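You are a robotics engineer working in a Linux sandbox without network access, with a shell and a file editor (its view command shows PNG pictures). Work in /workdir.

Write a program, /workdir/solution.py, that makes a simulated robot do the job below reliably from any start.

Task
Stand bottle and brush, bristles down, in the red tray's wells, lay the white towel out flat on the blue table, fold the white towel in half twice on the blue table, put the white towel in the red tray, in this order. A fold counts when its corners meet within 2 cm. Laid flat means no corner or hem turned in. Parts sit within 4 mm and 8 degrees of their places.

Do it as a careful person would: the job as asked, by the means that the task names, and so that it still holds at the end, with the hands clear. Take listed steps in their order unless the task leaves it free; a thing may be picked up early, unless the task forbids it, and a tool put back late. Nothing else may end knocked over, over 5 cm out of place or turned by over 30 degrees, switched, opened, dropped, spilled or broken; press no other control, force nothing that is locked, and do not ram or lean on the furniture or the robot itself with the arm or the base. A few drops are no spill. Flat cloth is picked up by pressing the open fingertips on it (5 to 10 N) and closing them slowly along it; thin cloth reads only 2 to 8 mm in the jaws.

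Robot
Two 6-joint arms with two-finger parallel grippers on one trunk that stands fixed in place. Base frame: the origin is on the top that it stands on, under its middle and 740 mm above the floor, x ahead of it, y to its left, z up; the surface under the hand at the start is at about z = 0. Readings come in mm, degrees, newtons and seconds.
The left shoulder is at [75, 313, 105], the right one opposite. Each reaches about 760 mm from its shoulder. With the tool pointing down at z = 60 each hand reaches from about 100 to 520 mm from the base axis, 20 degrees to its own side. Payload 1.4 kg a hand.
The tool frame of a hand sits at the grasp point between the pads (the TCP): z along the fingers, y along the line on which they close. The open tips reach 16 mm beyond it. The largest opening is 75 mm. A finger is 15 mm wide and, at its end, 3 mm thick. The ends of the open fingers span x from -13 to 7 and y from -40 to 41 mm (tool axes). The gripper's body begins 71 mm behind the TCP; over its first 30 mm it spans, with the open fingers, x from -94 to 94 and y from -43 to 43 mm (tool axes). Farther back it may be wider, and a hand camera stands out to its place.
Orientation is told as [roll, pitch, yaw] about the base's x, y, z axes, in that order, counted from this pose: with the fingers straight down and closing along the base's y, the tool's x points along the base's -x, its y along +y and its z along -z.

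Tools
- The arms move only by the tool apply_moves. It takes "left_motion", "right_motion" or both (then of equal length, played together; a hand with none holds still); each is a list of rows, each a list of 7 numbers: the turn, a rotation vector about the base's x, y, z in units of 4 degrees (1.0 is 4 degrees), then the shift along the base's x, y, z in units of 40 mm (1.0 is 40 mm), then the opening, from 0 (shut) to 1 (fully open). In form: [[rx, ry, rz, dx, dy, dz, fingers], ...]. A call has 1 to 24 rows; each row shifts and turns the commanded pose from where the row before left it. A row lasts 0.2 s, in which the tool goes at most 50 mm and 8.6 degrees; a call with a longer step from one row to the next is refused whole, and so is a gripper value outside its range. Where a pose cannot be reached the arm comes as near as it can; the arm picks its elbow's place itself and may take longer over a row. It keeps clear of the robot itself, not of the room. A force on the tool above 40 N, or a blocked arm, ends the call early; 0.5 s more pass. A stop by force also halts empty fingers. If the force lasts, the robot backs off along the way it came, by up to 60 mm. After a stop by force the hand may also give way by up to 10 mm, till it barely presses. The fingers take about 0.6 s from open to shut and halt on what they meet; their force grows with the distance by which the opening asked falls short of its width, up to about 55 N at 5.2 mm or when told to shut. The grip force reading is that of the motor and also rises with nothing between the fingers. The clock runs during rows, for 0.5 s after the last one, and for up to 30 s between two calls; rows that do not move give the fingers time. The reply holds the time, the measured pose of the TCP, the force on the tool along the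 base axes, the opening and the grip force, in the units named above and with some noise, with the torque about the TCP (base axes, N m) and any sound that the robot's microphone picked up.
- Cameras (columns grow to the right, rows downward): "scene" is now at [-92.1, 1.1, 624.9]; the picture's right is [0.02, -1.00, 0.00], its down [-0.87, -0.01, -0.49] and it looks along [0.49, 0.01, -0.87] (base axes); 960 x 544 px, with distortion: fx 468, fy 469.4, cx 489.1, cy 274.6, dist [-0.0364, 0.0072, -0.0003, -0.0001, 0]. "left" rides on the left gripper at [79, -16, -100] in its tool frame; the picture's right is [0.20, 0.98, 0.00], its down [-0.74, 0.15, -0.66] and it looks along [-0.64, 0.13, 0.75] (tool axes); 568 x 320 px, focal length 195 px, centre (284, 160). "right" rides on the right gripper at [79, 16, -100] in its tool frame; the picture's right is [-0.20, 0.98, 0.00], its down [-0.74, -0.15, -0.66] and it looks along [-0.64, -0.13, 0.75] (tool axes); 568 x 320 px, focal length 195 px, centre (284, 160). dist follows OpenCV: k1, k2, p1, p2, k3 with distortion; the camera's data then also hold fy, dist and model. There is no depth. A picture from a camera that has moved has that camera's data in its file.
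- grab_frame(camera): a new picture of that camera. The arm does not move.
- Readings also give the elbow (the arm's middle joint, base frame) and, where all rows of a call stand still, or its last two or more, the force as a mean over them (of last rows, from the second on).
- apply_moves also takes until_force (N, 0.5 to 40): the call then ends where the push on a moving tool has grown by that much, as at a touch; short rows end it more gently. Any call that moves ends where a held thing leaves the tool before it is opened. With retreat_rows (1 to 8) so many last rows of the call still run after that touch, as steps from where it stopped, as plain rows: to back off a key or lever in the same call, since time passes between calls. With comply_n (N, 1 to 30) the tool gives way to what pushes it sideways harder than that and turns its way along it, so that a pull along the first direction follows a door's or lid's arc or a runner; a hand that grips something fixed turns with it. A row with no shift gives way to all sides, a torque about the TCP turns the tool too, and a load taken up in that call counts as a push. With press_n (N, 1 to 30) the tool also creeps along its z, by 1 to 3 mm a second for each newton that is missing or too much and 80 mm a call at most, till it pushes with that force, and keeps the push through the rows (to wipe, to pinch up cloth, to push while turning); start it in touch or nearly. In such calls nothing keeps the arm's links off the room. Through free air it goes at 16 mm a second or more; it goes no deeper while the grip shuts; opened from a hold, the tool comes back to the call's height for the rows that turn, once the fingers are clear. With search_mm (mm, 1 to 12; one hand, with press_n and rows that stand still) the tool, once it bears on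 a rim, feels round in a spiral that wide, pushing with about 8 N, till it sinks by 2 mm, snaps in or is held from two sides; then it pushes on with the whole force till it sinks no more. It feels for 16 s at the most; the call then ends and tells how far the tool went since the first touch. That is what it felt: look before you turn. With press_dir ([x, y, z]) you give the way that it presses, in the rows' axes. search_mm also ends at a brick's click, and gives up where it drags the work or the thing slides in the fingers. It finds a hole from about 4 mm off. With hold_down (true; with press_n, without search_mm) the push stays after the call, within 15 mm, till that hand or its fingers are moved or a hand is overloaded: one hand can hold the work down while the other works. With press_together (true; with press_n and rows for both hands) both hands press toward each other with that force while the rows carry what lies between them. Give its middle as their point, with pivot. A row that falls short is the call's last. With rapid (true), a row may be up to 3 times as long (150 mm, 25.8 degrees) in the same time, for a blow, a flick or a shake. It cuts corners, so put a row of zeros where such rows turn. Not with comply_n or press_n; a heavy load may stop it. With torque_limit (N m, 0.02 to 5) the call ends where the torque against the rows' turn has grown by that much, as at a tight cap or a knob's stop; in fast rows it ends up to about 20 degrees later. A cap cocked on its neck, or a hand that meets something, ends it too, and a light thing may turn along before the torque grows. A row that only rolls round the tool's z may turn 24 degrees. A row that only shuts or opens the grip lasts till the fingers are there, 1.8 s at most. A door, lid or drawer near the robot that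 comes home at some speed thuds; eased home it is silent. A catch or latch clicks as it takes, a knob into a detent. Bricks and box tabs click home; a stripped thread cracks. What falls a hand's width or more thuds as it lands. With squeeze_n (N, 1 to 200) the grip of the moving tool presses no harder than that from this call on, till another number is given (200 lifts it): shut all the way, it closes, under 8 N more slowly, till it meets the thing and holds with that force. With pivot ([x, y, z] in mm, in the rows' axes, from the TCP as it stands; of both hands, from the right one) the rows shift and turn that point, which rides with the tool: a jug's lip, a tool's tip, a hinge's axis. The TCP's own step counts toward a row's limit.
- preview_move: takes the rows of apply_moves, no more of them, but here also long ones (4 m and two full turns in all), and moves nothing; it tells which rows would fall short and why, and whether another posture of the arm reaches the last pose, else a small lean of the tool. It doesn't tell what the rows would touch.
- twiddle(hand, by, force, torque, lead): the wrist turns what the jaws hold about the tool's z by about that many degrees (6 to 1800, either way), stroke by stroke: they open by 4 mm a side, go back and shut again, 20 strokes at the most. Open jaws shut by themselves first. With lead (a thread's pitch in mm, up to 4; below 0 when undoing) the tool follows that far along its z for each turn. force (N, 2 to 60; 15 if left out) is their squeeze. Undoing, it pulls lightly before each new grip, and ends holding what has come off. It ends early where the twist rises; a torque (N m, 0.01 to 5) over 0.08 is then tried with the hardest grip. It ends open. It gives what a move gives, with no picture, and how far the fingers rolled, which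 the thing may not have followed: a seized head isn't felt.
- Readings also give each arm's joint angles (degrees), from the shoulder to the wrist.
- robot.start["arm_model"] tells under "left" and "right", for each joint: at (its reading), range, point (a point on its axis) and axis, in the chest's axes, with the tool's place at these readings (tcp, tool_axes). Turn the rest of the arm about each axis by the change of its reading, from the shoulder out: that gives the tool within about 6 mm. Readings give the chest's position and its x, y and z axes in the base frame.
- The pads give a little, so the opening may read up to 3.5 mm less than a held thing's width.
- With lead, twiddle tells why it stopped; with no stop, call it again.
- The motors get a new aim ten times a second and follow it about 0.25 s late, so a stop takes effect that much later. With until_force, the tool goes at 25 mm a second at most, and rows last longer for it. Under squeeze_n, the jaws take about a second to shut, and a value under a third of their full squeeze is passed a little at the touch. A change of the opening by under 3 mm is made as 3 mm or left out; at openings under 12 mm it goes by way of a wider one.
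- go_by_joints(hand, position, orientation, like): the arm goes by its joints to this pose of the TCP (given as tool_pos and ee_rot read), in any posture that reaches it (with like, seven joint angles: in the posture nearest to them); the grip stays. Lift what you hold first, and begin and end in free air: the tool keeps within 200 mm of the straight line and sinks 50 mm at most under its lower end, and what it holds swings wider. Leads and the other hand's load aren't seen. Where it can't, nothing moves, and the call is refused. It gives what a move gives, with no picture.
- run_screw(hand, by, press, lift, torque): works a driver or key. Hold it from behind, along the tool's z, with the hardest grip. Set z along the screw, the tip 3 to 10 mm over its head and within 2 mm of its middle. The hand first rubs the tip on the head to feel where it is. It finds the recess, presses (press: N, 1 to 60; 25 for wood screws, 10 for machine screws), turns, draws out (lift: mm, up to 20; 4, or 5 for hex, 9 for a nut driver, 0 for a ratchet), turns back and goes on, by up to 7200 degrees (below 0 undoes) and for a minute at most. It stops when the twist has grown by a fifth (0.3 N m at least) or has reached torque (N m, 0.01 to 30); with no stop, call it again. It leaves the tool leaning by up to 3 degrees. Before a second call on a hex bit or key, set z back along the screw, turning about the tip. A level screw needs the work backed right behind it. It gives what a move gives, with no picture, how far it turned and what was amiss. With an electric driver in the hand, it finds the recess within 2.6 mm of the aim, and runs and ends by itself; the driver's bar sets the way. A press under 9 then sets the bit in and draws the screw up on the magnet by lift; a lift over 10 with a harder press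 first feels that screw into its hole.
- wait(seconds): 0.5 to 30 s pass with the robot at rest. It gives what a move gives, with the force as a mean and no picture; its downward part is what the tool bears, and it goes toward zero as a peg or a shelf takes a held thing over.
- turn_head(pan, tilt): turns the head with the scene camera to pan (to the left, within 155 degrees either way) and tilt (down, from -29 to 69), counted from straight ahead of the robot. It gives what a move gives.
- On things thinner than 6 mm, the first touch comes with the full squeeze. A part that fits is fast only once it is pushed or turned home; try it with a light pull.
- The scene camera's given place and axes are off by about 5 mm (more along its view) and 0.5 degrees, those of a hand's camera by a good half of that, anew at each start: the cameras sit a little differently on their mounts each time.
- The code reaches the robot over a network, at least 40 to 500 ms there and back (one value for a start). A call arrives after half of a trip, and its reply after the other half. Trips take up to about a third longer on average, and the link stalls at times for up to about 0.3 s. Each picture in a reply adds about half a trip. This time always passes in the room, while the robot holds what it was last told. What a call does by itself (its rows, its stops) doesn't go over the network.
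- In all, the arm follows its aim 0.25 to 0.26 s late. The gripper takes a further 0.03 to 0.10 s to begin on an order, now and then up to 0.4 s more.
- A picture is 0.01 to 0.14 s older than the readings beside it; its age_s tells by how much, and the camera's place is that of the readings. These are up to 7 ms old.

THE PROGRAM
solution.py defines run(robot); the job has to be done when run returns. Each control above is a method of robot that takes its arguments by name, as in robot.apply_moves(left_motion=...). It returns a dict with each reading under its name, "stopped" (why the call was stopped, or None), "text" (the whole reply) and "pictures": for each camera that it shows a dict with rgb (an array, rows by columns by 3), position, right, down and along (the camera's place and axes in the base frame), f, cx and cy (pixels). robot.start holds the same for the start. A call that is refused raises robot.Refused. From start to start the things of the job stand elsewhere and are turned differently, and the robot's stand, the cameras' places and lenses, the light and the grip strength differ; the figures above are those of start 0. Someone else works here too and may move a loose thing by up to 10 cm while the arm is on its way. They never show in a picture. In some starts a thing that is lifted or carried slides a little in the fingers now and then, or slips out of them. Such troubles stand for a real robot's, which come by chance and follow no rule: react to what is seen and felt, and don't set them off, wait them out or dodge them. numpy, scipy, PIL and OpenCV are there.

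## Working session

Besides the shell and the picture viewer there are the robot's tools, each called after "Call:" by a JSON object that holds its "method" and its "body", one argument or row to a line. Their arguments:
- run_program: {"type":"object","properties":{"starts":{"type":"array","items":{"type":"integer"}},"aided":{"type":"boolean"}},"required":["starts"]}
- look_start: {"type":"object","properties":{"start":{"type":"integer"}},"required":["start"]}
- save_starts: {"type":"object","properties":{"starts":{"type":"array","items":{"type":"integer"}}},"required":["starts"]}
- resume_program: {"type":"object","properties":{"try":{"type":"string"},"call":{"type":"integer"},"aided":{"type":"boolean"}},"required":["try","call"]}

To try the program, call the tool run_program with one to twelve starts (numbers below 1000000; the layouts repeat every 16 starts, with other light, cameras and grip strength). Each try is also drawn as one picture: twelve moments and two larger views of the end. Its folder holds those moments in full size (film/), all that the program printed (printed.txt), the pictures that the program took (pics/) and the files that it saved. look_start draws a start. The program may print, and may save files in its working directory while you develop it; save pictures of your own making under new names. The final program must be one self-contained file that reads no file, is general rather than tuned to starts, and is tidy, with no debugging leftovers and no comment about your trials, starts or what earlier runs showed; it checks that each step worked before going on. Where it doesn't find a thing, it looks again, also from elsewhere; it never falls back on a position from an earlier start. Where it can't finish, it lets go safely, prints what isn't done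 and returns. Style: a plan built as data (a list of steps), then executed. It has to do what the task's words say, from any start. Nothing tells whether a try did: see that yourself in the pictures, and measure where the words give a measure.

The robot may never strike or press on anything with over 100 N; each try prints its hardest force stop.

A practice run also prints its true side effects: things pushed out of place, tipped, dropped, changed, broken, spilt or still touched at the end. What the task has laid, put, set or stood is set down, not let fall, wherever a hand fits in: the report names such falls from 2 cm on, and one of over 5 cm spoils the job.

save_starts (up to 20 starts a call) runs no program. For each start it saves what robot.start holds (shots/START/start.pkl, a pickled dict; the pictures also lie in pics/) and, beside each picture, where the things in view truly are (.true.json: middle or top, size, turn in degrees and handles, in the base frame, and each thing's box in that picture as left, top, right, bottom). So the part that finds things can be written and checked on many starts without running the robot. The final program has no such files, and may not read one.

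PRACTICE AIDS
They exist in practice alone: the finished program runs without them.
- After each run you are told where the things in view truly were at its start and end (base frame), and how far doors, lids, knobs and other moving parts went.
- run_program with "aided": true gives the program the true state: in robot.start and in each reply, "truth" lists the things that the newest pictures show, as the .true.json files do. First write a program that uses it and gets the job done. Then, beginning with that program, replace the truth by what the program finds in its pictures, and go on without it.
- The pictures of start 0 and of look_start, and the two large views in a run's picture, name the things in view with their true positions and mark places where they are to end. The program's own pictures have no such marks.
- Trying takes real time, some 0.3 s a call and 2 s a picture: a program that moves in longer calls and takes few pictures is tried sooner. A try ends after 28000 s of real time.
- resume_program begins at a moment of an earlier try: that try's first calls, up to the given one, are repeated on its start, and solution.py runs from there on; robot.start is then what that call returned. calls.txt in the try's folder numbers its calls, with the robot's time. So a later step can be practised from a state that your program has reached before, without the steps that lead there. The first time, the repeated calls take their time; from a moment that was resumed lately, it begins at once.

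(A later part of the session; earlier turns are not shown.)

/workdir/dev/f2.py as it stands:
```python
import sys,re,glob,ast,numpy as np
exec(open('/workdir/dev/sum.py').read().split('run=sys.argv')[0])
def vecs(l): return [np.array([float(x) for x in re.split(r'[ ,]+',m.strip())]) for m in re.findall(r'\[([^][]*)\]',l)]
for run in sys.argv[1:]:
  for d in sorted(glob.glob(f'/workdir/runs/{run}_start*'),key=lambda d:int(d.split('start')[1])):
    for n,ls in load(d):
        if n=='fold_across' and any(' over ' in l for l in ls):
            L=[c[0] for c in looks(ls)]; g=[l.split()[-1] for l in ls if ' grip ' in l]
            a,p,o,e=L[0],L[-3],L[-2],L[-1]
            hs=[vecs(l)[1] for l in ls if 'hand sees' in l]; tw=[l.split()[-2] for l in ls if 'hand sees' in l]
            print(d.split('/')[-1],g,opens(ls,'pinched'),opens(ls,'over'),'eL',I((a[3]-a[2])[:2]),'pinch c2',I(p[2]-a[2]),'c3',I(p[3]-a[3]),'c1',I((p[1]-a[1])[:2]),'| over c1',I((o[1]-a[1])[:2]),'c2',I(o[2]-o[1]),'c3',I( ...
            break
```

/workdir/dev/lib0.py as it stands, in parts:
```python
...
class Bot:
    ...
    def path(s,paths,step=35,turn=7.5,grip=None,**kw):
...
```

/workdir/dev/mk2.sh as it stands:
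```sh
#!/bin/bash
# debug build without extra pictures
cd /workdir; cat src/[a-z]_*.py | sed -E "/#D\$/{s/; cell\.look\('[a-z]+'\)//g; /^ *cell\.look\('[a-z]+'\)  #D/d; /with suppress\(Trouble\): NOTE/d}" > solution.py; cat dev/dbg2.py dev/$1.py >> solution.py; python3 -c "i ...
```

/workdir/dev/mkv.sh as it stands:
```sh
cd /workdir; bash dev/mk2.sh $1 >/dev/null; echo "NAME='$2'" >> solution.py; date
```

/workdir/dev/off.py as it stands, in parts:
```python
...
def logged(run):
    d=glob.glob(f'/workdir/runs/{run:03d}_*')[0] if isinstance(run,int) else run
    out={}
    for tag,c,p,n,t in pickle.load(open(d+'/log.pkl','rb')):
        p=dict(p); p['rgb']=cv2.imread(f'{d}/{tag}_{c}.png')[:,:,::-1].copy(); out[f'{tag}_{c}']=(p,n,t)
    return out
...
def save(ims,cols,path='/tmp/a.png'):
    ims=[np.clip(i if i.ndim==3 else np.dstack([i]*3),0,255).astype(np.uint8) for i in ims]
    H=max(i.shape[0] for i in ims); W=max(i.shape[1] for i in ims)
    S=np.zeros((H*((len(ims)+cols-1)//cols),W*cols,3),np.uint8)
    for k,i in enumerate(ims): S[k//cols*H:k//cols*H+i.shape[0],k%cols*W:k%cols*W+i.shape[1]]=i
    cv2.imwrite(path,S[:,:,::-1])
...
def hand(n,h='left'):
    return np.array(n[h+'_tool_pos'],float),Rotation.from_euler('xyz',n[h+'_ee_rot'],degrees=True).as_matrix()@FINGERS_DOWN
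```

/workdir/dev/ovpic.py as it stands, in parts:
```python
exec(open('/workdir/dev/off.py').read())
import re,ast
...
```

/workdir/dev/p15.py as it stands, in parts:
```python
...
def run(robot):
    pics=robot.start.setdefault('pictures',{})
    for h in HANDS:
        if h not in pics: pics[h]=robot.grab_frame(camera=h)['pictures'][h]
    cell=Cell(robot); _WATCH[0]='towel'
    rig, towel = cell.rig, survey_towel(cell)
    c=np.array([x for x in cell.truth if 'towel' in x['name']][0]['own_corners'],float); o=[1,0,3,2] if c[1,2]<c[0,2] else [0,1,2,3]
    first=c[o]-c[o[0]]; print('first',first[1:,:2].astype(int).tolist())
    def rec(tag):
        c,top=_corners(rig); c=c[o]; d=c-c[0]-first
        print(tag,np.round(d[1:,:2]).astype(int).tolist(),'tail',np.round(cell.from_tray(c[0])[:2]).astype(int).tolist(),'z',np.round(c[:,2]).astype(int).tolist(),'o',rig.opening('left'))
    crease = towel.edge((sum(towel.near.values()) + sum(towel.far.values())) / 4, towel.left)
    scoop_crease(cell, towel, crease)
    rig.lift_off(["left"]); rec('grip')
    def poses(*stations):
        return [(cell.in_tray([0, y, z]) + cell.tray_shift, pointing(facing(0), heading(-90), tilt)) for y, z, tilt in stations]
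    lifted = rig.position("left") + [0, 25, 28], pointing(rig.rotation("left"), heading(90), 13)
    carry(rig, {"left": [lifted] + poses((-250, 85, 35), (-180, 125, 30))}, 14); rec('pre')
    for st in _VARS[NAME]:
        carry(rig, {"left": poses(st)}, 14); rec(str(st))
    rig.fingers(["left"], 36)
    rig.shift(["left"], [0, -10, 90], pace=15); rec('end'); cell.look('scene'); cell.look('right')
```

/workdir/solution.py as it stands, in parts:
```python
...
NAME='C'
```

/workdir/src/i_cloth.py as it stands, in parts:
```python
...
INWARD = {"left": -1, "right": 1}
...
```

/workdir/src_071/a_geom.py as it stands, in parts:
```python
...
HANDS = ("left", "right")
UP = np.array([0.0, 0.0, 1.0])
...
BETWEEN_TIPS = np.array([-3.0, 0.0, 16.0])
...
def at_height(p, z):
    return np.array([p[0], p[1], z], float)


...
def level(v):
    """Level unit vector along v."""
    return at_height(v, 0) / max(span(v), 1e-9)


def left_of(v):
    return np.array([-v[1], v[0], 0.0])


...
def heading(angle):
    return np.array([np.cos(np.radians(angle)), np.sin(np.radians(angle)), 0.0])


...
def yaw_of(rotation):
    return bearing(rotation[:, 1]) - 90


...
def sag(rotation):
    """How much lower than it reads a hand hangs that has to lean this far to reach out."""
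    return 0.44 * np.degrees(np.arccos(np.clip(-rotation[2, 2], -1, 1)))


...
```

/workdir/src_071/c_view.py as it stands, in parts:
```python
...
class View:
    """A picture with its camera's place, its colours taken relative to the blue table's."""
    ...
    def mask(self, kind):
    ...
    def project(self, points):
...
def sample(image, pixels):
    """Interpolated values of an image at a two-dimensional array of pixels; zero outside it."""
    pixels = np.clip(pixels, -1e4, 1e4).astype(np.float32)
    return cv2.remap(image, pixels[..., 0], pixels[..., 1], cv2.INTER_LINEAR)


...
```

Call:
{"method": "resume_program", "body": {
  "try": "071_start145",
  "call": 265,
  "aided": true
}}

```text
start 145: the program ran to its end; ended at 518 s after 35 calls; force stops 0; side effects: none; picture: runs/076_start145/film.png
truly, at the start (base frame, mm): green spotter bottle middle [452.0, 267.0, 62.0], turned 42.0 degrees; tamping brush middle [479.0, 104.0, 53.0], turned 165.0 degrees; white towel middle [327.0, -183.0, 9.0], its own corners [[318.0, -276.0, 9.0], [557.0, -104.0, 18.0], [245.0, -23.0, 3.0], [141.0, -293.0, 3.0]], 67% lying open; blue table top [265.0, 10.0, 0.0], turned -90.0 degrees; red tray top [265.0, 168.0, 4.0], turned 90.0 degrees; red tray middle [265.0, 200.0, 18.0], turned 90.0 degrees; red carpet disc middle [291.0, -570.0, 24.0], turned 90.0 degrees; blue carpet disc middle [237.0, -570.0, 24.0], turned 90.0 degrees; disc stand middle [210.0, -570.0, 9.0], turned 90.0 degrees; green carpet disc middle [183.0, -570.0, 24.0], turned 90.0 degrees; clear press plate middle [255.0, 830.0, 20.0], turned 90.0 degrees; clear press plate middle [165.0, 830.0, 20.0], turned 90.0 degrees; plate board middle [165.0, 830.0, 9.0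], turned 90.0 degrees; collecting vial middle [300.0, -665.0, 28.0], turned 90.0 degrees; yellow carpet disc middle [129.0, -570.0, 24.0], turned 90.0 degrees; clear press plate middle [75.0, 830.0, 20.0], turned 90.0 degrees
truly, at the end (base frame, mm): green spotter bottle middle [220.0, 331.0, 66.0], turned -1.0 degrees; tamping brush middle [311.0, 332.0, 57.0], turned -90.0 degrees; white towel middle [250.0, 182.0, 16.0], its own corners [[312.0, 74.0, 13.0], [315.0, 74.0, 7.0], [320.0, 79.0, 27.0], [302.0, 72.0, 18.0]], 28% lying open; blue table top [265.0, 10.0, 0.0], turned -90.0 degrees; red tray top [265.0, 168.0, 4.0], turned 90.0 degrees; red tray middle [265.0, 200.0, 18.0], turned 90.0 degrees; white extractor lid middle [65.0, -745.0, 21.0], turned 90.0 degrees; leaflet middle [-109.0, -870.0, 133.0], turned 90.0 degrees; collecting vial middle [196.0, -665.0, 28.0], turned 90.0 degrees; residue extractor middle [222.0, -860.0, 46.0], turned 90.0 degrees; collecting vial middle [248.0, -665.0, 28.0], turned 90.0 degrees; green carpet disc middle [183.0, -570.0, 24.0], turned 90.0 degrees; disc stand middle [210.0, -570.0, 9.0], turned 90.0 degrees; blue carpet disc middle [237.0, -570.0, 24.0], turned 90.0 degrees; collecting vial middle [300.0, -665.0, 28.0], turned 90.0 degrees; red carpet disc middle [291.0, -570.0, 24.0], turned 90.0 degrees
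first [[-4, -2], [-15, -11], [-5, -2]]
grip [[-1, 1], [-1, 1], [1, 2]] tail [65, -645] z [3, 9, 13, 24] o 8.9
pre [[0, 1], [-1, 2], [2, 2]] tail [56, -306] z [3, 9, 13, 24] o 8.9
(-80, 135, 30) [[-1, 1], [-1, 3], [3, -2]] tail [63, -215] z [3, 9, 11, 23] o 8.9
(-55, 134, 30) [[0, -1], [0, 5], [4, -4]] tail [60, -184] z [3, 11, 14, 34] o 8.9
(-25, 132, 30) [[1, 1], [2, 8], [10, 6]] tail [54, -146] z [7, 13, 25, 31] o 8.9
(-7, 129, 28) [[1, 1], [2, 6], [10, 5]] tail [55, -137] z [7, 13, 18, 27] o 8.9
(12, 125, 25) [[1, 1], [2, 7], [10, 5]] tail [55, -121] z [7, 13, 18, 27] o 8.9
(22, 105, 18) [[1, 2], [2, 8], [10, 6]] tail [54, -117] z [7, 13, 18, 27] o 8.9
(32, 85, 12) [[1, 1], [2, 8], [10, 6]] tail [54, -116] z [7, 13, 18, 27] o 8.9
(37, 65, 6) [[1, 1], [2, 8], [10, 6]] tail [54, -116] z [7, 13, 18, 27] o 8.9
(42, 46, 0) [[1, 2], [2, 9], [10, 7]] tail [54, -116] z [7, 13, 18, 27] o 8.9
end [[1, 2], [2, 9], [10, 7]] tail [54, -116] z [7, 13, 18, 27] o 35.9
```

```bash
cd /workdir; bash dev/mkv.sh p15 C
```

```text
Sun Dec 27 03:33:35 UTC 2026
```

Call:
{"method": "resume_program", "body": {
  "try": "071_start145",
  "call": 265,
  "aided": true
}}

```text
start 145: the program ran to its end; ended at 517 s after 35 calls; force stops 0; side effects: none; picture: runs/077_start145/film.png
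truly, at the start (base frame, mm): green spotter bottle middle [452.0, 267.0, 62.0], turned 42.0 degrees; tamping brush middle [479.0, 104.0, 53.0], turned 165.0 degrees; white towel middle [327.0, -183.0, 9.0], its own corners [[318.0, -276.0, 9.0], [557.0, -104.0, 18.0], [245.0, -23.0, 3.0], [141.0, -293.0, 3.0]], 67% lying open; blue table top [265.0, 10.0, 0.0], turned -90.0 degrees; red tray top [265.0, 168.0, 4.0], turned 90.0 degrees; red tray middle [265.0, 200.0, 18.0], turned 90.0 degrees; red carpet disc middle [291.0, -570.0, 24.0], turned 90.0 degrees; blue carpet disc middle [237.0, -570.0, 24.0], turned 90.0 degrees; disc stand middle [210.0, -570.0, 9.0], turned 90.0 degrees; green carpet disc middle [183.0, -570.0, 24.0], turned 90.0 degrees; clear press plate middle [255.0, 830.0, 20.0], turned 90.0 degrees; clear press plate middle [165.0, 830.0, 20.0], turned 90.0 degrees; plate board middle [165.0, 830.0, 9.0], turned 90.0 degrees; collecting vial middle [300.0, -665.0, 28.0], turned 90.0 degrees; yellow carpet disc middle [129.0, -570.0, 24.0], turned 90.0 degrees; clear press plate middle [75.0, 830.0, 20.0], turned 90.0 degrees
truly, at the end (base frame, mm): green spotter bottle middle [220.0, 331.0, 66.0], turned -1.0 degrees; tamping brush middle [311.0, 332.0, 57.0], turned -90.0 degrees; white towel middle [254.0, 194.0, 17.0], its own corners [[319.0, 92.0, 12.0], [322.0, 95.0, 7.0], [328.0, 92.0, 26.0], [311.0, 87.0, 17.0]], 27% lying open; blue table top [265.0, 10.0, 0.0], turned -90.0 degrees; red tray top [265.0, 168.0, 4.0], turned 90.0 degrees; red tray middle [265.0, 200.0, 18.0], turned 90.0 degrees; white extractor lid middle [65.0, -745.0, 21.0], turned 90.0 degrees; leaflet middle [-109.0, -870.0, 133.0], turned 90.0 degrees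; collecting vial middle [196.0, -665.0, 28.0], turned 90.0 degrees; residue extractor middle [222.0, -860.0, 46.0], turned 90.0 degrees; collecting vial middle [248.0, -665.0, 28.0], turned 90.0 degrees; green carpet disc middle [183.0, -570.0, 24.0], turned 90.0 degrees; disc stand middle [210.0, -570.0, 9.0], turned 90.0 degrees; blue carpet disc middle [237.0, -570.0, 24.0], turned 90.0 degrees; collecting vial middle [300.0, -665.0, 28.0], turned 90.0 degrees; red carpet disc middle [291.0, -570.0, 24.0], turned 90.0 degrees
first [[-4, -2], [-15, -11], [-5, -2]]
grip [[0, 1], [-1, 2], [1, 3]] tail [65, -645] z [3, 9, 13, 24] o 8.8
pre [[0, 1], [-1, 3], [2, 2]] tail [56, -302] z [3, 9, 13, 24] o 8.8
(-80, 135, 10) [[0, -1], [1, 3], [5, -5]] tail [59, -206] z [3, 9, 10, 23] o 8.8
(-55, 134, 5) [[2, -1], [4, 7], [10, 8]] tail [63, -145] z [7, 14, 34, 47] o 8.8
(-25, 132, 0) [[1, -1], [3, 2], [12, -2]] tail [63, -127] z [7, 12, 17, 25] o 8.8
(-7, 129, 0) [[1, -1], [4, 2], [12, -2]] tail [62, -109] z [7, 12, 17, 25] o 8.8
(12, 125, 0) [[1, -1], [4, 2], [12, -2]] tail [61, -95] z [7, 12, 17, 26] o 8.8
(22, 105, 0) [[1, -1], [4, 2], [12, -1]] tail [61, -95] z [7, 12, 17, 26] o 8.8
(32, 85, 0) [[1, -1], [4, 3], [12, -1]] tail [61, -95] z [7, 12, 17, 26] o 8.8
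(37, 65, 0) [[1, -1], [4, 3], [12, -1]] tail [61, -95] z [7, 12, 17, 26] o 8.8
(42, 46, 0) [[1, -1], [4, 3], [12, -1]] tail [61, -95] z [7, 12, 17, 26] o 8.8
end [[1, -1], [4, 3], [11, -1]] tail [61, -95] z [7, 12, 17, 26] o 35.8
```

```bash
cd /workdir; python3 dev/f2data.py 071 073 | cut -c1-170
```

```text
071 140 before R [-6. -3.] L [  0. -14.] after R [-4. -4.] L [ 4. -5.] gain -19.0 z [ 3.  8. 14. 23.] S 8 own 6
071 141 before R [-3. -3.] L [  9. -15.] after R [-1. -3.] L [ 7. -3.] gain -18.0 z [ 3.  8. 10. 20.] S 14 own 8
071 142 before R [-1. -6.] L [  0. -11.] after R [-1. -6.] L [ 5. -5.] gain -16.0 z [ 3.  8. 15. 22.] S 13 own 7
071 143 before R [-10.  -5.] L [ -1. -14.] after R [-9. -6.] L [ 4. -1.] gain -15.0 z [ 3. 10. 14. 20.] S 11 own 4
071 144 before R [-3. -4.] L [  0. -13.] after R [-1. -5.] L [ 1. -5.] gain -18.0 z [ 3.  8. 14. 21.] S 7 own 5
071 145 before R [-5.  0.] L [-10. -10.] after R [-4. -2.] L [-10.  -9.] gain -19.0 z [ 3.  9. 12. 25.] S 19 own 13
071 146 before R [ 2. -4.] L [-1. -5.] after R [ 5. -5.] L [-1. -9.] gain -14.0 z [ 3.  9. 13. 20.] S 12 own 9
071 147 before R [-3. -1.] L [ -4. -11.] after R [-1. -2.] L [-6. -9.] gain -20.0 z [ 3.  9.  8. 20.] S 18 own 11
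071 148 before R [-5. -1.] L [ -6. -10.] after R [-4. -1.] L [-4. -7.] gain -17.0 z [ 6. 11. 13. 21.] S 14 own 8
071 149 before R [3. 0.] L [-8. -7.] after R [ 5. -1.] L [-3. -8.] gain -15.0 z [ 3. 12. 14. 23.] S 14 own 9
071 150 before R [-4. -5.] L [  2. -16.] after R [-2. -6.] L [ 2. -4.] gain -20.0 z [ 3.  8. 14. 22.] S 8 own 4
071 151 before R [1. 0.] L [-2. -1.] after R [1. 0.] L [ -5. -18.] gain -19.0 z [ 3.  8. 11. 23.] S 19 own 19
073 153 before R [ 0. -4.] L [ -1. -11.] after R [ 2. -5.] L [ 1. -8.] gain -19.0 z [ 3.  8. 14. 21.] S 11 own 8
073 154 before R [-2. -1.] L [ 0. -9.] after R [ 0. -3.] L [-11. -11.] gain -20.0 z [ 3.  8.  6. 17.] S 20 own 16
073 155 before R [ 3. -5.] L [  4. -10.] after R [ 5. -5.] L [  9. -19.] gain -29.0 z [ 3.  9.  7. 22.] S 22 own 21
073 156 before R [3. 2.] L [  2. -13.] after R [3. 1.] L [ 3. -7.] gain -20.0 z [ 3.  8. 12. 24.] S 8 own 8
073 157 before R [ 0. -7.] L [  7. -11.] after R [ 2. -7.] L [11. -9.] gain -20.0 z [ 3. 10. 13. 21.] S 19 own 14
073 158 before R [-5. -1.] L [-10.  -7.] after R [-4. -2.] L [-14. -19.] gain -26.0 z [ 3.  9. 10. 19.] S 26 own 24
073 159 before R [-2. -6.] L [ 2. -8.] after R [-1. -7.] L [ 6. -5.] gain -13.0 z [ 3.  9. 15. 22.] S 19 own 8
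073 160 before R [-2. -5.] L [ 3. -9.] after R [-2. -4.] L [ 5. -8.] gain -17.0 z [ 3.  8. 14. 22.] S 10 own 9
073 161 before R [-9. -6.] L [ -8. -10.] after R [-8. -6.] L [-9. -7.] gain -17.0 z [ 3.  9. 13. 22.] S 21 own 11
073 162 before R [0. 1.] L [-7. -7.] after R [2. 0.] L [-5. -7.] gain -14.0 z [ 3. 15. 14. 20.] S 14 own 9
073 163 before R [-2. -3.] L [ -9. -10.] after R [-1. -4.] L [-12.  -7.] gain -17.0 z [ 3.  9. 12. 19.] S 16 own 14
0 (np.float64(0.192), [0.087, 0.161], -3, -2)
2 (np.float64(0.201), [0.087, 0.174], -3, -4)
3 (np.float64(0.217), [0.092, 0.193], -3, -4)
4 (np.float64(0.249), [0.098, 0.22], -2, -2)
5 (np.float64(0.284), [0.119, 0.249], -3, -2)
```

```bash
cd /workdir; python3 - <<'E'
s=open('dev/p15.py').read()
s=s.replace("}\ndef run"," 'D': [(-250,70,55),(-170,72,52),(-120,72,50),(-80,72,48),(-50,72,40),(-20,72,30),(10,70,20),(35,66,10),(58,60,0),(50,46,0)],\n 'E': [(-250,85,35),(-180,120,15),(-130,135,5),(-90,150,0),(-60,150,0),(-35,140,0),(-10,110,0),(8,75,0),(18,46,0)],\n}\ndef run")
s=s.replace("[lifted] + poses((-250, 85, 35), (-180, 125, 30))}","[lifted] + (poses((-250, 85, 35), (-180, 125, 30)) if NAME in 'ABC' else [])}")
open('dev/p15.py','w').write(s)
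E
bash dev/mkv.sh p15 D
```

```text
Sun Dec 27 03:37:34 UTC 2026
```

Call:
{"method": "resume_program", "body": {
  "try": "071_start145",
  "call": 265,
  "aided": true
}}

```text
start 145: the program ran to its end; ended at 518 s after 36 calls; force stops 0; side effects: none; picture: runs/078_start145/film.png
truly, at the start (base frame, mm): green spotter bottle middle [452.0, 267.0, 62.0], turned 42.0 degrees; tamping brush middle [479.0, 104.0, 53.0], turned 165.0 degrees; white towel middle [327.0, -183.0, 9.0], its own corners [[318.0, -276.0, 9.0], [557.0, -104.0, 18.0], [245.0, -23.0, 3.0], [141.0, -293.0, 3.0]], 67% lying open; blue table top [265.0, 10.0, 0.0], turned -90.0 degrees; red tray top [265.0, 168.0, 4.0], turned 90.0 degrees; red tray middle [265.0, 200.0, 18.0], turned 90.0 degrees; red carpet disc middle [291.0, -570.0, 24.0], turned 90.0 degrees; blue carpet disc middle [237.0, -570.0, 24.0], turned 90.0 degrees; disc stand middle [210.0, -570.0, 9.0], turned 90.0 degrees; green carpet disc middle [183.0, -570.0, 24.0], turned 90.0 degrees; clear press plate middle [255.0, 830.0, 20.0], turned 90.0 degrees; clear press plate middle [165.0, 830.0, 20.0], turned 90.0 degrees; plate board middle [165.0, 830.0, 9.0], turned 90.0 degrees; collecting vial middle [300.0, -665.0, 28.0], turned 90.0 degrees; yellow carpet disc middle [129.0, -570.0, 24.0], turned 90.0 degrees; clear press plate middle [75.0, 830.0, 20.0], turned 90.0 degrees
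truly, at the end (base frame, mm): green spotter bottle middle [220.0, 331.0, 66.0], turned -1.0 degrees; tamping brush middle [311.0, 332.0, 57.0], turned -90.0 degrees; white towel middle [253.0, 202.0, 18.0], its own corners [[313.0, 97.0, 13.0], [316.0, 94.0, 7.0], [321.0, 102.0, 27.0], [302.0, 93.0, 18.0]], 27% lying open; blue table top [265.0, 10.0, 0.0], turned -90.0 degrees; red tray top [265.0, 168.0, 4.0], turned 90.0 degrees; red tray middle [265.0, 200.0, 18.0], turned 90.0 degrees; white extractor lid middle [65.0, -745.0, 21.0], turned 90.0 degrees; leaflet middle [-109.0, -870.0, 133.0], turned 90.0 degrees; collecting vial middle [196.0, -665.0, 28.0], turned 90.0 degrees; residue extractor middle [222.0, -860.0, 46.0], turned 90.0 degrees; collecting vial middle [248.0, -665.0, 28.0], turned 90.0 degrees; green carpet disc middle [183.0, -570.0, 24.0], turned 90.0 degrees; disc stand middle [210.0, -570.0, 9.0], turned 90.0 degrees; blue carpet disc middle [237.0, -570.0, 24.0], turned 90.0 degrees; collecting vial middle [300.0, -665.0, 28.0], turned 90.0 degrees; red carpet disc middle [291.0, -570.0, 24.0], turned 90.0 degrees
first [[-4, -2], [-15, -11], [-5, -2]]
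grip [[-1, 1], [-1, 2], [1, 4]] tail [65, -645] z [3, 9, 13, 24] o 8.8
pre [[0, 1], [-1, 3], [1, 5]] tail [61, -612] z [3, 9, 13, 25] o 8.8
(-250, 70, 55) [[0, 1], [0, 2], [2, 4]] tail [63, -422] z [3, 9, 13, 25] o 8.8
(-170, 72, 52) [[0, 1], [-1, 2], [2, 4]] tail [62, -340] z [3, 9, 13, 25] o 8.8
(-120, 72, 50) [[0, 1], [0, 2], [2, 4]] tail [58, -292] z [3, 9, 13, 25] o 8.8
(-80, 72, 48) [[0, 1], [0, 5], [3, 6]] tail [52, -243] z [3, 10, 13, 23] o 8.8
(-50, 72, 40) [[-1, 1], [-1, 9], [4, 6]] tail [49, -213] z [3, 9, 13, 27] o 8.7
(-20, 72, 30) [[1, 9], [1, 17], [10, 19]] tail [50, -164] z [52, 56, 68, 71] o 8.7
(10, 70, 20) [[0, 2], [0, 11], [9, 9]] tail [51, -149] z [17, 22, 34, 37] o 8.7
(35, 66, 10) [[0, 5], [0, 11], [9, 10]] tail [54, -124] z [7, 13, 18, 27] o 8.7
(58, 60, 0) [[1, 5], [1, 10], [10, 10]] tail [55, -96] z [7, 13, 18, 27] o 8.7
(50, 46, 0) [[1, 5], [1, 10], [10, 10]] tail [55, -96] z [7, 13, 18, 27] o 8.7
end [[1, 5], [1, 10], [10, 10]] tail [55, -96] z [7, 13, 18, 27] o 35.7
```

```bash
cd /workdir; cat dev/f1reg2.py | head -60; cat dev/f1hand.py | head -40
```

```text
exec(open('dev/off.py').read())
exec(open('/workdir/dev/f2.py').read().split('for run in')[0])
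NOTE=lambda *a:None
class C: pass
R={'left':[],'right':[]}; ims=[]
for run in sys.argv[1:]:
  for d in sorted(glob.glob(f'/workdir/runs/{run}_start*'),key=lambda d:int(d.split('start')[1])):
    for n,ls in load(d):
        if n=='fold_away' and any(' over ' in l for l in ls):
            LG=logged(d); L=looks(ls); c=L[-1][0]; ov=L[-2][0]
            for k,h in enumerate(R):
                a,b=((3,2) if h=='left' else (0,1))
                if ov[a][2]<ov[b][2]: a,b=b,a
                tag=[l.split()[2] for l in ls if ' look ' in l and l.split()[3]==h][-1]
                p,now,t=LG[tag+'_'+h]; v=View(p); pos,rot=hand(now,h); tips=pos+rot@BETWEEN_TIPS
                cl=[vecs(l) for l in ls if f' corner {h}' in l]; seen=cl[-1][0]+cl[-1][1]
                cell=C(); cell.look=lambda _:v; cell.rig=C(); cell.rig.rotation=lambda _:rot
                ahead=level(ov[b]-ov[a]*0-np.r_[200,ov[b][1],0]); inward=INWARD[h]*left_of(ahead)
                s2=corner_seen(cell,h,seen,ahead,inward)
                e=c[a]-c[b]; o=ov[a]-ov[b]
                R[h].append([int(d.split('start')[1]),*e[:2],*o,*(tips-s2)[:2],*(tips-seen)[:2],tips[2],np.degrees(np.arccos(-rot[2,2])),any('chase' in l for l in ls)])
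                if h=='right':
                    im=cv2.resize(p['rgb'][90:230,200:370],None,fx=1.6,fy=1.6,interpolation=cv2.INTER_CUBIC)
                    cv2.putText(im,f"{d.split('start')[1]} o{I(o)} e{I(e[:2])} d{I((tips-s2)[:1])}",(2,14),0,.5,(255,0,0),1); ims.append((e[0],im))
            break
names='start ex ey ox oy oz dx dy dx0 dy0 tipz lean chase'.split()
np.set_printoptions(precision=1)
for h,r in R.items():
    r=np.array(r); D=dict(zip(names,r.T))
    print(h,len(r),{k:f'{v.mean():.1f}±{v.std():.1f}' for k,v in D.items() if k!='start'})
    for y,xs in [('ex',['dx']),('ex',['dx','lean']),('ex',['dx','dx0']),('ex',['dx','chase']),('ey',['dy']),('ey',['dy','lean'])]:
        A=np.c_[np.array([D[x] for x in xs]).T,np.ones(len(r))]; w=np.linalg.lstsq(A,D[y],rcond=None)[0]
        print(' ',y,dict(zip(xs+['1'],np.round(w,2).tolist())),'res',round(float(np.std(D[y]-A@w)),1))
T=[t[1] for t in sorted(ims,key=lambda t:t[0])]; save(T[:6]+T[len(T)//2-1:len(T)//2+2]+T[-6:],5)
import sys,re,glob,ast,numpy as np,cv2
exec(open('/workdir/dev/sum.py').read().split('run=sys.argv')[0])
hand=sys.argv[1]; T=[]
for run in sys.argv[2:]:
  for d in sorted(glob.glob(f'/workdir/runs/{run}_start*')):
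    for n,ls in load(d):
        if n=='fold_away' and any(' over ' in l for l in ls):
            L=looks(ls); c=L[-1][0]; ov=L[-2][0]
            a,b=((3,2) if hand=='left' else (0,1))
            e=c[a]-c[b]; o=ov[a]-ov[b]
            if o[2]<0: e=-e;o=-o
            tag=[l.split()[2] for l in ls if ' look ' in l and l.split()[3]==hand][-1]
            im=cv2.imread(f'{d}/{tag}_{hand}.png')[90:230,200:370]
            im=cv2.resize(im,None,fx=1.6,fy=1.6,interpolation=cv2.INTER_CUBIC)
            cv2.putText(im,f"{d.split('start')[1]} o{I(o)} e{I(e[:2])}",(2,14),0,.5,(0,0,255),1)
            T.append((e[0],im)); break
T=[t[1] for t in sorted(T,key=lambda t:t[0])]
T=T[:8]+T[len(T)//2-2:len(T)//2+2]+T[-8:]
cv2.imwrite('/tmp/a.png',np.vstack([np.hstack(T[i:i+5]) for i in range(0,20,5)]))
```

```bash
cd /workdir; cat > dev/f1tr.py <<'E'
import sys,re,glob,ast,numpy as np
np.set_printoptions(suppress=True,precision=0,linewidth=220)
def vecs(l): return [np.array(v.split(),float) for v in re.findall(r'\[([-\d. ]+)\]',l)]
def cases(runs):
 for run in runs:
  for d in sorted(glob.glob(f'/workdir/runs/{run}_start*'),key=lambda d:int(d.split('start')[1])):
    try: notes=open(d+'/notes.txt').read().split('\n'); tr=open(d+'/trace.txt').read().split('\n')
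    except FileNotFoundError: continue
    k=[i for i,l in enumerate(notes) if ' over L' in l]
    if not k: continue
    k=k[0]; t=float(notes[k].split()[0]); s=max(i for i in range(k) if 'STEP' in notes[i]); ls=notes[s:k+2]
    T=[(float(l.split()[0]),np.array(ast.literal_eval(re.search(r'(\[\[.*\]\])',l).group(1)),float),l) for l in tr if '[[' in l]
    j=max(i for i,x in enumerate(T) if x[0]<=t+.05); ov=T[j][1]; op=T[j+1][1]; fin=T[j+2][1]
    for n,h in enumerate(('left','right')):
        a,b=(3,2) if h=='left' else (0,1)
        if ov[a][2]<ov[b][2]: a,b=b,a
        cl=[vecs(l) for l in ls if f' corner {h}' in l]
        if not cl: continue
        seen=cl[-1][0]+cl[-1][1]; tips=vecs(ls[-1])[n]
        m=re.search(h[0].upper()+r' (\[[^]]*\]) (\[[^]]*\]) F\S+ \S+ \S+ o(\S+)',notes[k])
        held=[vecs(l)[0] for l in ls if f' held {h}' in l][-1]
        yield dict(run=run,s=d.split('start')[1],d=d,h=h,e=(fin[a]-fin[b])[:2],o=ov[a]-ov[b],p=op[a]-op[b],dd=tips-seen,true=tips-ov[b],rot=np.array(ast.literal_eval(m.group(2))),op=float(m.group(3)),held=held,bot=(fin[b]-ov[b])[:2],pos=ov[b],tag=[l.split()[2] for l in ls if ' look ' in l and l.split()[3]==h][-1],n=sum(' pinched '+h[0].upper() in l for l in ls))
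if __name__=='__main__':
  C=list(cases(sys.argv[1:]))
  for h in ('left','right'):
    for c in sorted([c for c in C if c['h']==h],key=lambda c:c['e'][0]):
        print(c['run'],c['s'],h[0],'e',c['e'],'over',c['o'],'open',c['p'],'tips-seen',c['dd'],'tips-true',c['true'][:2],'rot',c['rot'][:2],'o',c['op'],'held',c['held'][:2],'bot',c['bot'],'at',c['pos'][:2],c['n'])
E
python3 dev/f1tr.py 071 073
```

```text
071 145 l e [-10. -10.] over [-21.  -9.  24.] open [-10. -10.  12.] tips-seen [-13. -28.  28.] tips-true [-24. -13.] rot [ 13. -12.] o 1.8 held [ 15. -11.] bot [0. 0.] at [476. -40.] 2
073 161 l e [-9. -9.] over [-19.  -8.  17.] open [-9. -9. 11.] tips-seen [-16. -26.  24.] tips-true [-25. -15.] rot [ 14. -11.] o 2.0 held [ 17. -14.] bot [0. 0.] at [497. -16.] 1
073 163 l e [ -9. -12.] over [-15. -12.  22.] open [ -9. -12.   7.] tips-seen [-10. -29.  37.] tips-true [-22. -32.] rot [ 13. -13.] o 2.0 held [ 15. -12.] bot [0. 0.] at [475. -14.] 1
071 148 l e [ -6. -11.] over [-20. -11.  23.] open [ -6. -11.  11.] tips-seen [-13. -30.  28.] tips-true [-21. -24.] rot [ 13. -12.] o 2.4 held [ 16. -15.] bot [0. 0.] at [479. -20.] 2
071 149 l e [-6. -9.] over [-16. -11.  19.] open [-6. -9. 13.] tips-seen [-10. -28.  28.] tips-true [-17. -18.] rot [ 12. -15.] o 2.2 held [ 16. -11.] bot [0. 0.] at [452. -58.] 1
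073 162 l e [-5. -8.] over [-20.  -8.  24.] open [-5. -8. 11.] tips-seen [-11. -28.  28.] tips-true [-17. -11.] rot [ 11. -10.] o 2.3 held [ 16. -12.] bot [0. 0.] at [468. -22.] 1
071 147 l e [ -2. -12.] over [-16.  -8.  16.] open [ -2. -12.  14.] tips-seen [-12. -27.  25.] tips-true [-20. -30.] rot [ 10. -10.] o 2.2 held [ 17. -12.] bot [-1.  0.] at [468.   1.] 1
071 151 l e [-2. -1.] over [-21.   5.  20.] open [-2. -1. 13.] tips-seen [-13. -26.  32.] tips-true [-20. -20.] rot [ 28. -24.] o 2.5 held [ 14. -17.] bot [0. 0.] at [ 485. -138.] 1
071 146 l e [-1. -6.] over [-21.  -5.  27.] open [-1. -6.  7.] tips-seen [-13. -27.  24.] tips-true [-18.  -9.] rot [ 8. -7.] o 2.3 held [ 17. -14.] bot [0. 0.] at [456. -13.] 1
071 140 l e [  0. -14.] over [-14.  -9.  13.] open [  0. -14.  16.] tips-seen [-12. -26.  25.] tips-true [-16. -31.] rot [ 13. -10.] o 2.4 held [ 18. -13.] bot [-1.  0.] at [465. -15.] 1
071 143 l e [  0. -15.] over [-12. -12.  21.] open [  0. -15.  12.] tips-seen [-13. -27.  26.] tips-true [-12. -26.] rot [ 7. -4.] o 2.4 held [ 18. -12.] bot [0. 0.] at [502.  82.] 1
073 153 l e [  0. -11.] over [-17.  -8.  23.] open [  0. -11.  11.] tips-seen [-13. -26.  27.] tips-true [-7. -8.] rot [ 12. -10.] o 2.3 held [ 16. -10.] bot [0. 0.] at [466. -22.] 1
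073 154 l e [  0. -10.] over [-15.  -6.  21.] open [  0. -10.  14.] tips-seen [-13. -27.  28.] tips-true [-12. -19.] rot [ 14. -11.] o 2.2 held [ 16. -14.] bot [0. 0.] at [475. -28.] 1
071 142 l e [  1. -10.] over [-18.  -8.  22.] open [  1. -10.  14.] tips-seen [-13. -27.  27.] tips-true [-21. -25.] rot [10. -9.] o 2.6 held [ 16. -14.] bot [0. 0.] at [499.  29.] 2
073 156 l e [  2. -13.] over [-15.  -9.  24.] open [  2. -13.  16.] tips-seen [-13. -26.  29.] tips-true [-14. -32.] rot [ 15. -13.] o 2.5 held [ 16. -14.] bot [0. 0.] at [471. -29.] 1
071 150 l e [  3. -15.] over [-10. -12.  17.] open [  3. -15.  14.] tips-seen [-11. -28.  27.] tips-true [ -6. -33.] rot [12. -9.] o 2.2 held [ 18. -12.] bot [-1. -1.] at [457.  -9.] 1
071 144 l e [  4. -15.] over [-13.  -8.  19.] open [  4. -15.  13.] tips-seen [-14. -26.  26.] tips-true [-11. -28.] rot [10. -9.] o 2.2 held [ 14. -13.] bot [0. 0.] at [449. -11.] 1
073 155 l e [  4. -10.] over [-13.  -7.  18.] open [  4. -10.  14.] tips-seen [-13. -27.  30.] tips-true [-12. -35.] rot [ 20. -18.] o 2.3 held [ 16. -15.] bot [ 0. -1.] at [480. -62.] 1
073 159 l e [ 4. -8.] over [-12.  -9.  25.] open [ 4. -8. 12.] tips-seen [-13. -26.  23.] tips-true [-12. -25.] rot [ 5. -3.] o 2.3 held [ 19. -15.] bot [-1.  0.] at [489.  82.] 1
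073 160 l e [ 4. -9.] over [-14.  -6.  24.] open [ 4. -9. 13.] tips-seen [-13. -26.  29.] tips-true [-10. -26.] rot [ 15. -12.] o 2.2 held [ 18. -14.] bot [0. 0.] at [475. -23.] 1
073 157 l e [  8. -11.] over [-6. -9. 16.] open [  8. -11.  10.] tips-seen [-12. -28.  26.] tips-true [ -1. -44.] rot [ 15. -11.] o 2.3 held [ 15. -15.] bot [0. 0.] at [455. -15.] 1
071 141 l e [ 10. -16.] over [ -3. -12.  15.] open [ 10. -16.  13.] tips-seen [-11. -28.  26.] tips-true [  0. -44.] rot [ 15. -10.] o 2.3 held [ 17. -15.] bot [ 1. -1.] at [456. -14.] 1
071 140 r e [-6. -4.] over [-13.  -7.  15.] open [-6. -4. 16.] tips-seen [-11.  11.  17.] tips-true [-14.  13.] rot [ 0. -0.] o 2.4 held [17. 19.] bot [ 0. -1.] at [ 469. -433.] 1
071 143 r e [-6. -4.] over [-12.  -6.  17.] open [-6. -4. 13.] tips-seen [-11.   8.  21.] tips-true [-8.  1.] rot [0. 0.] o 2.4 held [21. 17.] bot [-1. -1.] at [ 501. -337.] 1
073 161 r e [-5. -6.] over [-12.  -8.  12.] open [-5. -6.  8.] tips-seen [-10.   8.  17.] tips-true [-13.  10.] rot [ 0. -0.] o 2.3 held [16. 20.] bot [-1. -1.] at [ 470. -433.] 1
071 145 r e [-4. -1.] over [-3. -3. 13.] open [-4. -1. 12.] tips-seen [-10.  11.  18.] tips-true [-12.  18.] rot [ 0. -0.] o 2.6 held [16. 27.] bot [0. 0.] at [ 472. -458.] 1
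071 148 r e [-4.  0.] over [-12.  -2.  15.] open [-4.  0.  8.] tips-seen [-11.  12.  20.] tips-true [-12.  10.] rot [-0.  0.] o 2.4 held [17. 18.] bot [-2.  0.] at [ 470. -440.] 1
071 150 r e [-4. -5.] over [-12.  -7.  15.] open [-4. -5. 13.] tips-seen [-11.  10.  18.] tips-true [-12.  11.] rot [0. 0.] o 2.5 held [19. 22.] bot [0. 0.] at [ 466. -430.] 1
071 147 r e [-3. -2.] over [-11.  -3.  17.] open [-3. -2. 15.] tips-seen [-11.  11.  18.] tips-true [-11.   6.] rot [ 0. -0.] o 2.2 held [15. 19.] bot [0. 0.] at [ 485. -418.] 1
071 141 r e [-2. -3.] over [-9. -5. 18.] open [-2. -3. 16.] tips-seen [-10.  11.  20.] tips-true [-10.  16.] rot [ 0. -0.] o 2.3 held [17. 21.] bot [0. 0.] at [ 477. -434.] 1
071 144 r e [-2. -4.] over [-11.  -6.  19.] open [-2. -4. 16.] tips-seen [-11.  11.  21.] tips-true [-13.  13.] rot [ 0. -0.] o 2.3 held [17. 20.] bot [0. 0.] at [ 459. -431.] 1
073 154 r e [-2. -1.] over [-11.   0.  19.] open [-2. -1. 17.] tips-seen [-11.  12.  19.] tips-true [-14.   8.] rot [ 0. -0.] o 2.2 held [19. 18.] bot [1. 0.] at [ 468. -447.] 1
073 159 r e [-2. -7.] over [-13.  -7.  16.] open [-2. -7. 14.] tips-seen [-10.  11.  20.] tips-true [-9.  4.] rot [ 0. -0.] o 2.3 held [16. 20.] bot [1. 0.] at [ 498. -335.] 1
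073 160 r e [-2. -5.] over [-2. -4.  9.] open [-2. -5.  8.] tips-seen [-11.  11.  19.] tips-true [-14.  14.] rot [-0. -0.] o 1.9 held [14. 24.] bot [0. 0.] at [ 470. -441.] 1
071 142 r e [-1. -6.] over [-2. -6. 10.] open [-1. -6.  7.] tips-seen [-10.  11.  20.] tips-true [-12.  17.] rot [ 0. -0.] o 2.3 held [15. 20.] bot [0. 0.] at [ 489. -392.] 1
073 163 r e [-1. -4.] over [-12.  -5.  19.] open [-1. -4. 14.] tips-seen [-11.  12.  21.] tips-true [-12.   4.] rot [-0.  0.] o 2.2 held [17. 19.] bot [ 0. -1.] at [ 472. -432.] 1
073 157 r e [ 0. -7.] over [-10.  -9.  17.] open [ 0. -7. 13.] tips-seen [-10.  10.  18.] tips-true [-13.  13.] rot [ 1. -0.] o 2.7 held [18. 20.] bot [1. 0.] at [ 469. -434.] 1
071 151 r e [1. 0.] over [-6. -2.  7.] open [1. 0. 6.] tips-seen [-10.  12.  24.] tips-true [-9. 22.] rot [0. 0.] o 2.2 held [19. 21.] bot [ 3. -1.] at [ 463. -554.] 1
073 153 r e [ 1. -4.] over [-10.  -8.  14.] open [ 1. -4. 15.] tips-seen [-11.  11.  17.] tips-true [-9.  5.] rot [0. 0.] o 2.2 held [18. 19.] bot [1. 0.] at [ 473. -443.] 1
071 146 r e [ 2. -3.] over [-9. -7. 14.] open [ 2. -3. 17.] tips-seen [-12.  11.  18.] tips-true [-8.  7.] rot [-0.  0.] o 2.3 held [19. 20.] bot [ 1. -1.] at [ 468. -430.] 1
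071 149 r e [3. 1.] over [-9. -3. 16.] open [ 3.  1. 15.] tips-seen [-11.  10.  18.] tips-true [-10.  12.] rot [ 0. -0.] o 2.2 held [16. 21.] bot [ 0. -1.] at [ 490. -474.] 1
073 155 r e [ 3. -4.] over [-10.  -5.  15.] open [ 3. -4. 15.] tips-seen [-12.  11.  17.] tips-true [-8. 13.] rot [-0.  0.] o 2.3 held [19. 17.] bot [ 2. -1.] at [ 470. -481.] 1
073 156 r e [3. 2.] over [ 1.  4. 13.] open [ 3.  2. 11.] tips-seen [-9. 11. 22.] tips-true [-9. 16.] rot [0. 0.] o 2.1 held [16. 18.] bot [-1. -1.] at [ 458. -448.] 1
073 162 r e [3. 2.] over [-8. -2. 18.] open [ 3.  2. 16.] tips-seen [-12.  11.  22.] tips-true [-8.  8.] rot [-0.  0.] o 2.3 held [14. 23.] bot [0. 0.] at [ 476. -441.] 1
```

```bash
cd /workdir; cat > dev/f1lp.py <<'E'
exec(open('/workdir/dev/off.py').read())
sys.path.insert(0,'/workdir/dev'); import f1tr
H=sys.argv[1]; C=sorted([c for c in f1tr.cases(sys.argv[2:]) if c['h']==H],key=lambda c:c['e'][0]); ims=[]
for c in C[:6]+C[len(C)//2-1:len(C)//2+2]+C[-6:]:
    p,n,t=logged(c['d'])[c['tag']+'_'+H]; v=View(p); pos,rot=hand(n,H); tips=pos+rot@BETWEEN_TIPS
    k=3; x0,y0=225,105
    im=cv2.resize(p['rgb'][y0:y0+110,x0:x0+120],None,fx=k,fy=k,interpolation=cv2.INTER_CUBIC)
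    for q,col in ((tips,(255,0,0)),(at_height(tips-c['dd'],4+sag(rot)),(0,255,0))):
        cv2.circle(im,tuple(((v.project(q)+.5-[x0,y0])*k).astype(int).tolist()),3,col,-1)
    cv2.putText(im,f"{c['s']} e{c['e']} o{c['o']}",(2,14),0,.5,(255,255,0),1); ims.append(im)
save(ims,5)
E
python3 dev/f1lp.py left 071 073
```

```text
(no output)
```

View /tmp/a.png

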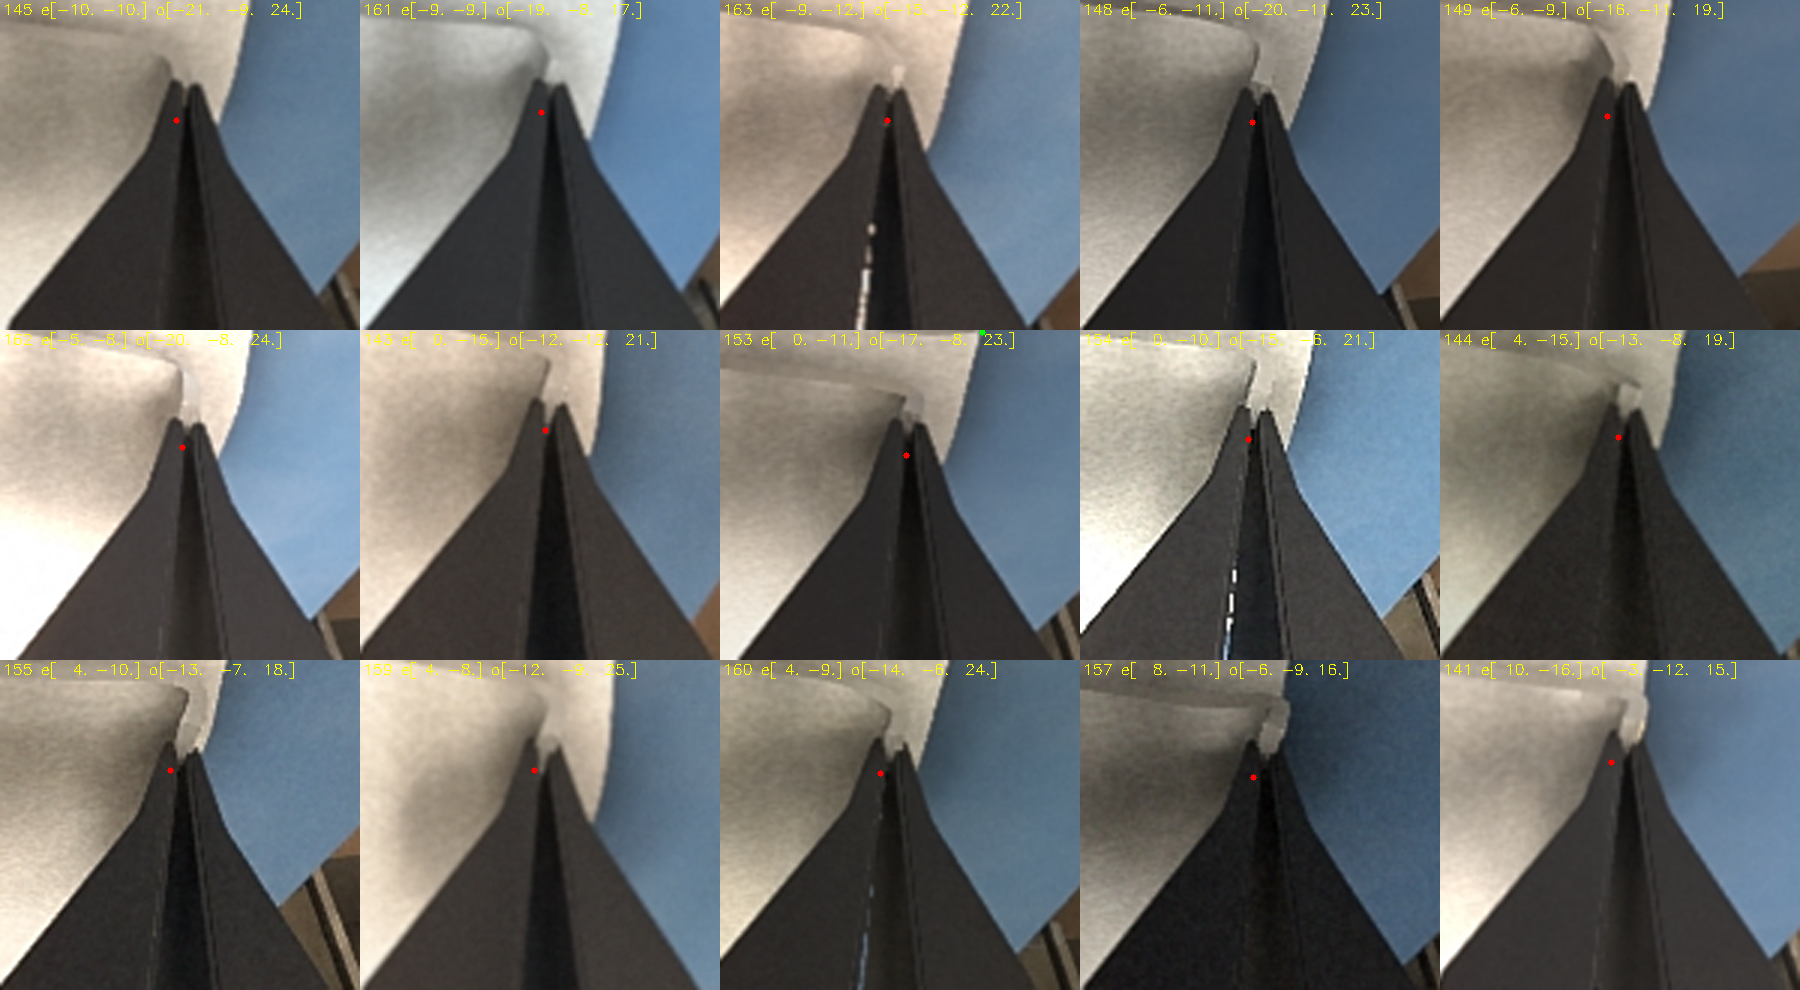

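```bash
cd /workdir; cat > dev/f1hem.py <<'E'
exec(open('/workdir/dev/off.py').read())
sys.path.insert(0,'/workdir/dev'); import f1tr
out=[]
for c in f1tr.cases(sys.argv[1:]):
    H=c['h']
    try: p,n,t=logged(c['d'])[c['tag']+'_'+H]
    except Exception: continue
    v=View(p); pos,rot=hand(n,H); tips=pos+rot@BETWEEN_TIPS
    ahead=heading(yaw_of(rot)+90); inward=INWARD[H]*left_of(ahead)
    ahead=level(rot[:,1]*np.sign(rot[0,1])); inward=INWARD[H]*left_of(ahead)
    steps=np.arange(-10,50,.5); F=[]
    for s in (-24,-16,-8,0,8,16,24,32):
        pts=tips-16*UP+steps[:,None,None]*ahead+(s+np.arange(-3,4))[:,None]*inward
        w=v.mask('white'); bare=sample(v.mask('table')*(1-w),v.project(pts)).mean(1)>.5
        i=np.argmax(bare) if bare.any() else None
        ok=i is not None and i>4 and sample(w,v.project(pts))[i-5:i-2].mean()>.3
        F.append(steps[i] if ok else np.nan)
    c['F']=np.array(F); c['tz']=tips[2]; c['lean']=np.degrees(np.arccos(-rot[2,2])); c['tips']=tips; out.append(c)
pickle.dump(out,open('/tmp/f1hem.pkl','wb'))
np.set_printoptions(precision=1)
for H in HANDS:
    C=[c for c in out if c['h']==H]; e=np.array([c['e'][0] for c in C]); F=np.array([c['F'] for c in C]); print(H,len(C),'e',e.mean().round(1),e.std().round(1),'valid',np.isfinite(F).mean(0))
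    X={'dd':np.array([c['dd'][0] for c in C]),'lean':np.array([c['lean'] for c in C]),'op':np.array([c['op'] for c in C]),'z':np.array([c['tz']-.44*c['lean'] for c in C]),'ddy':np.array([c['dd'][1] for c in C])}
    for k in range(F.shape[1]): X[f'h{k}']=F[:,k]
    for xs in [['dd']]+[[f'h{k}'] for k in range(8)]+[['h3','lean'],['h3','op'],['h3','z'],['h3','dd'],['h2','h4'],['h3','op','lean','z']]:
        A=np.c_[np.array([X[x] for x in xs]).T,np.ones(len(e))]; ok=np.isfinite(A).all(1)&(abs(e)<20)
        if ok.sum()<8: continue
        w=np.linalg.lstsq(A[ok],e[ok],rcond=None)[0]; print('  ',ok.sum(),dict(zip(xs+['1'],np.round(w,2).tolist())),'res',np.std(e[ok]-A[ok]@w).round(1))
E
python3 dev/f1hem.py 071 073 049 048 047
```

```text
left 22 e -0.5 5.2 valid [1.  1.  1.  1.  1.  0.9 0.4 0.1]
   22 {'dd': 0.29, '1': 3.24} res 5.2
   22 {'h0': -1.1, '1': 16.28} res 4.1
   22 {'h1': -1.04, '1': 16.8} res 4.1
   22 {'h2': -1.08, '1': 18.69} res 4.2
   22 {'h3': -1.05, '1': 19.36} res 4.4
   21 {'h4': -0.82, '1': 15.52} res 4.5
   19 {'h5': -0.44, '1': 7.56} res 4.4
   8 {'h6': 0.33, '1': -10.6} res 4.3
   22 {'h3': -1.06, 'lean': -0.05, '1': 20.3} res 4.4
   22 {'h3': -0.94, 'op': 12.16, '1': -10.24} res 3.9
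   22 {'h3': -1.24, 'z': -0.57, '1': 34.3} res 4.2
   22 {'h3': -1.17, 'dd': -0.73, '1': 12.36} res 4.3
   21 {'h2': -2.37, 'h4': 1.55, '1': 10.98} res 4.0
   22 {'h3': -1.19, 'op': 13.76, 'lean': -0.11, 'z': -0.74, '1': 7.83} res 3.5
right 22 e -1.3 2.9 valid [0.  0.  0.8 1.  1.  1.  1.  1. ]
   22 {'dd': -0.4, '1': -5.53} res 2.9
   18 {'h2': -0.1, '1': 0.31} res 2.8
   22 {'h3': -0.05, '1': -0.53} res 2.9
   22 {'h4': -0.07, '1': -0.14} res 2.9
   22 {'h5': -0.05, '1': -0.54} res 2.9
   22 {'h6': -0.07, '1': -0.04} res 2.9
   22 {'h7': -0.13, '1': 0.89} res 2.9
   22 {'h3': -0.03, 'lean': -1.26, '1': -0.26} res 2.8
   22 {'h3': 0.02, 'op': -5.78, '1': 11.66} res 2.7
   22 {'h3': 0.02, 'z': 0.99, '1': -20.64} res 2.5
   22 {'h3': -0.09, 'dd': -0.53, '1': -5.46} res 2.9
   18 {'h2': 0.41, 'h4': -0.5, '1': 0.67} res 2.8
   22 {'h3': 0.09, 'op': -6.33, 'lean': 5.03, 'z': 1.74, '1': -23.56} res 2.2
```

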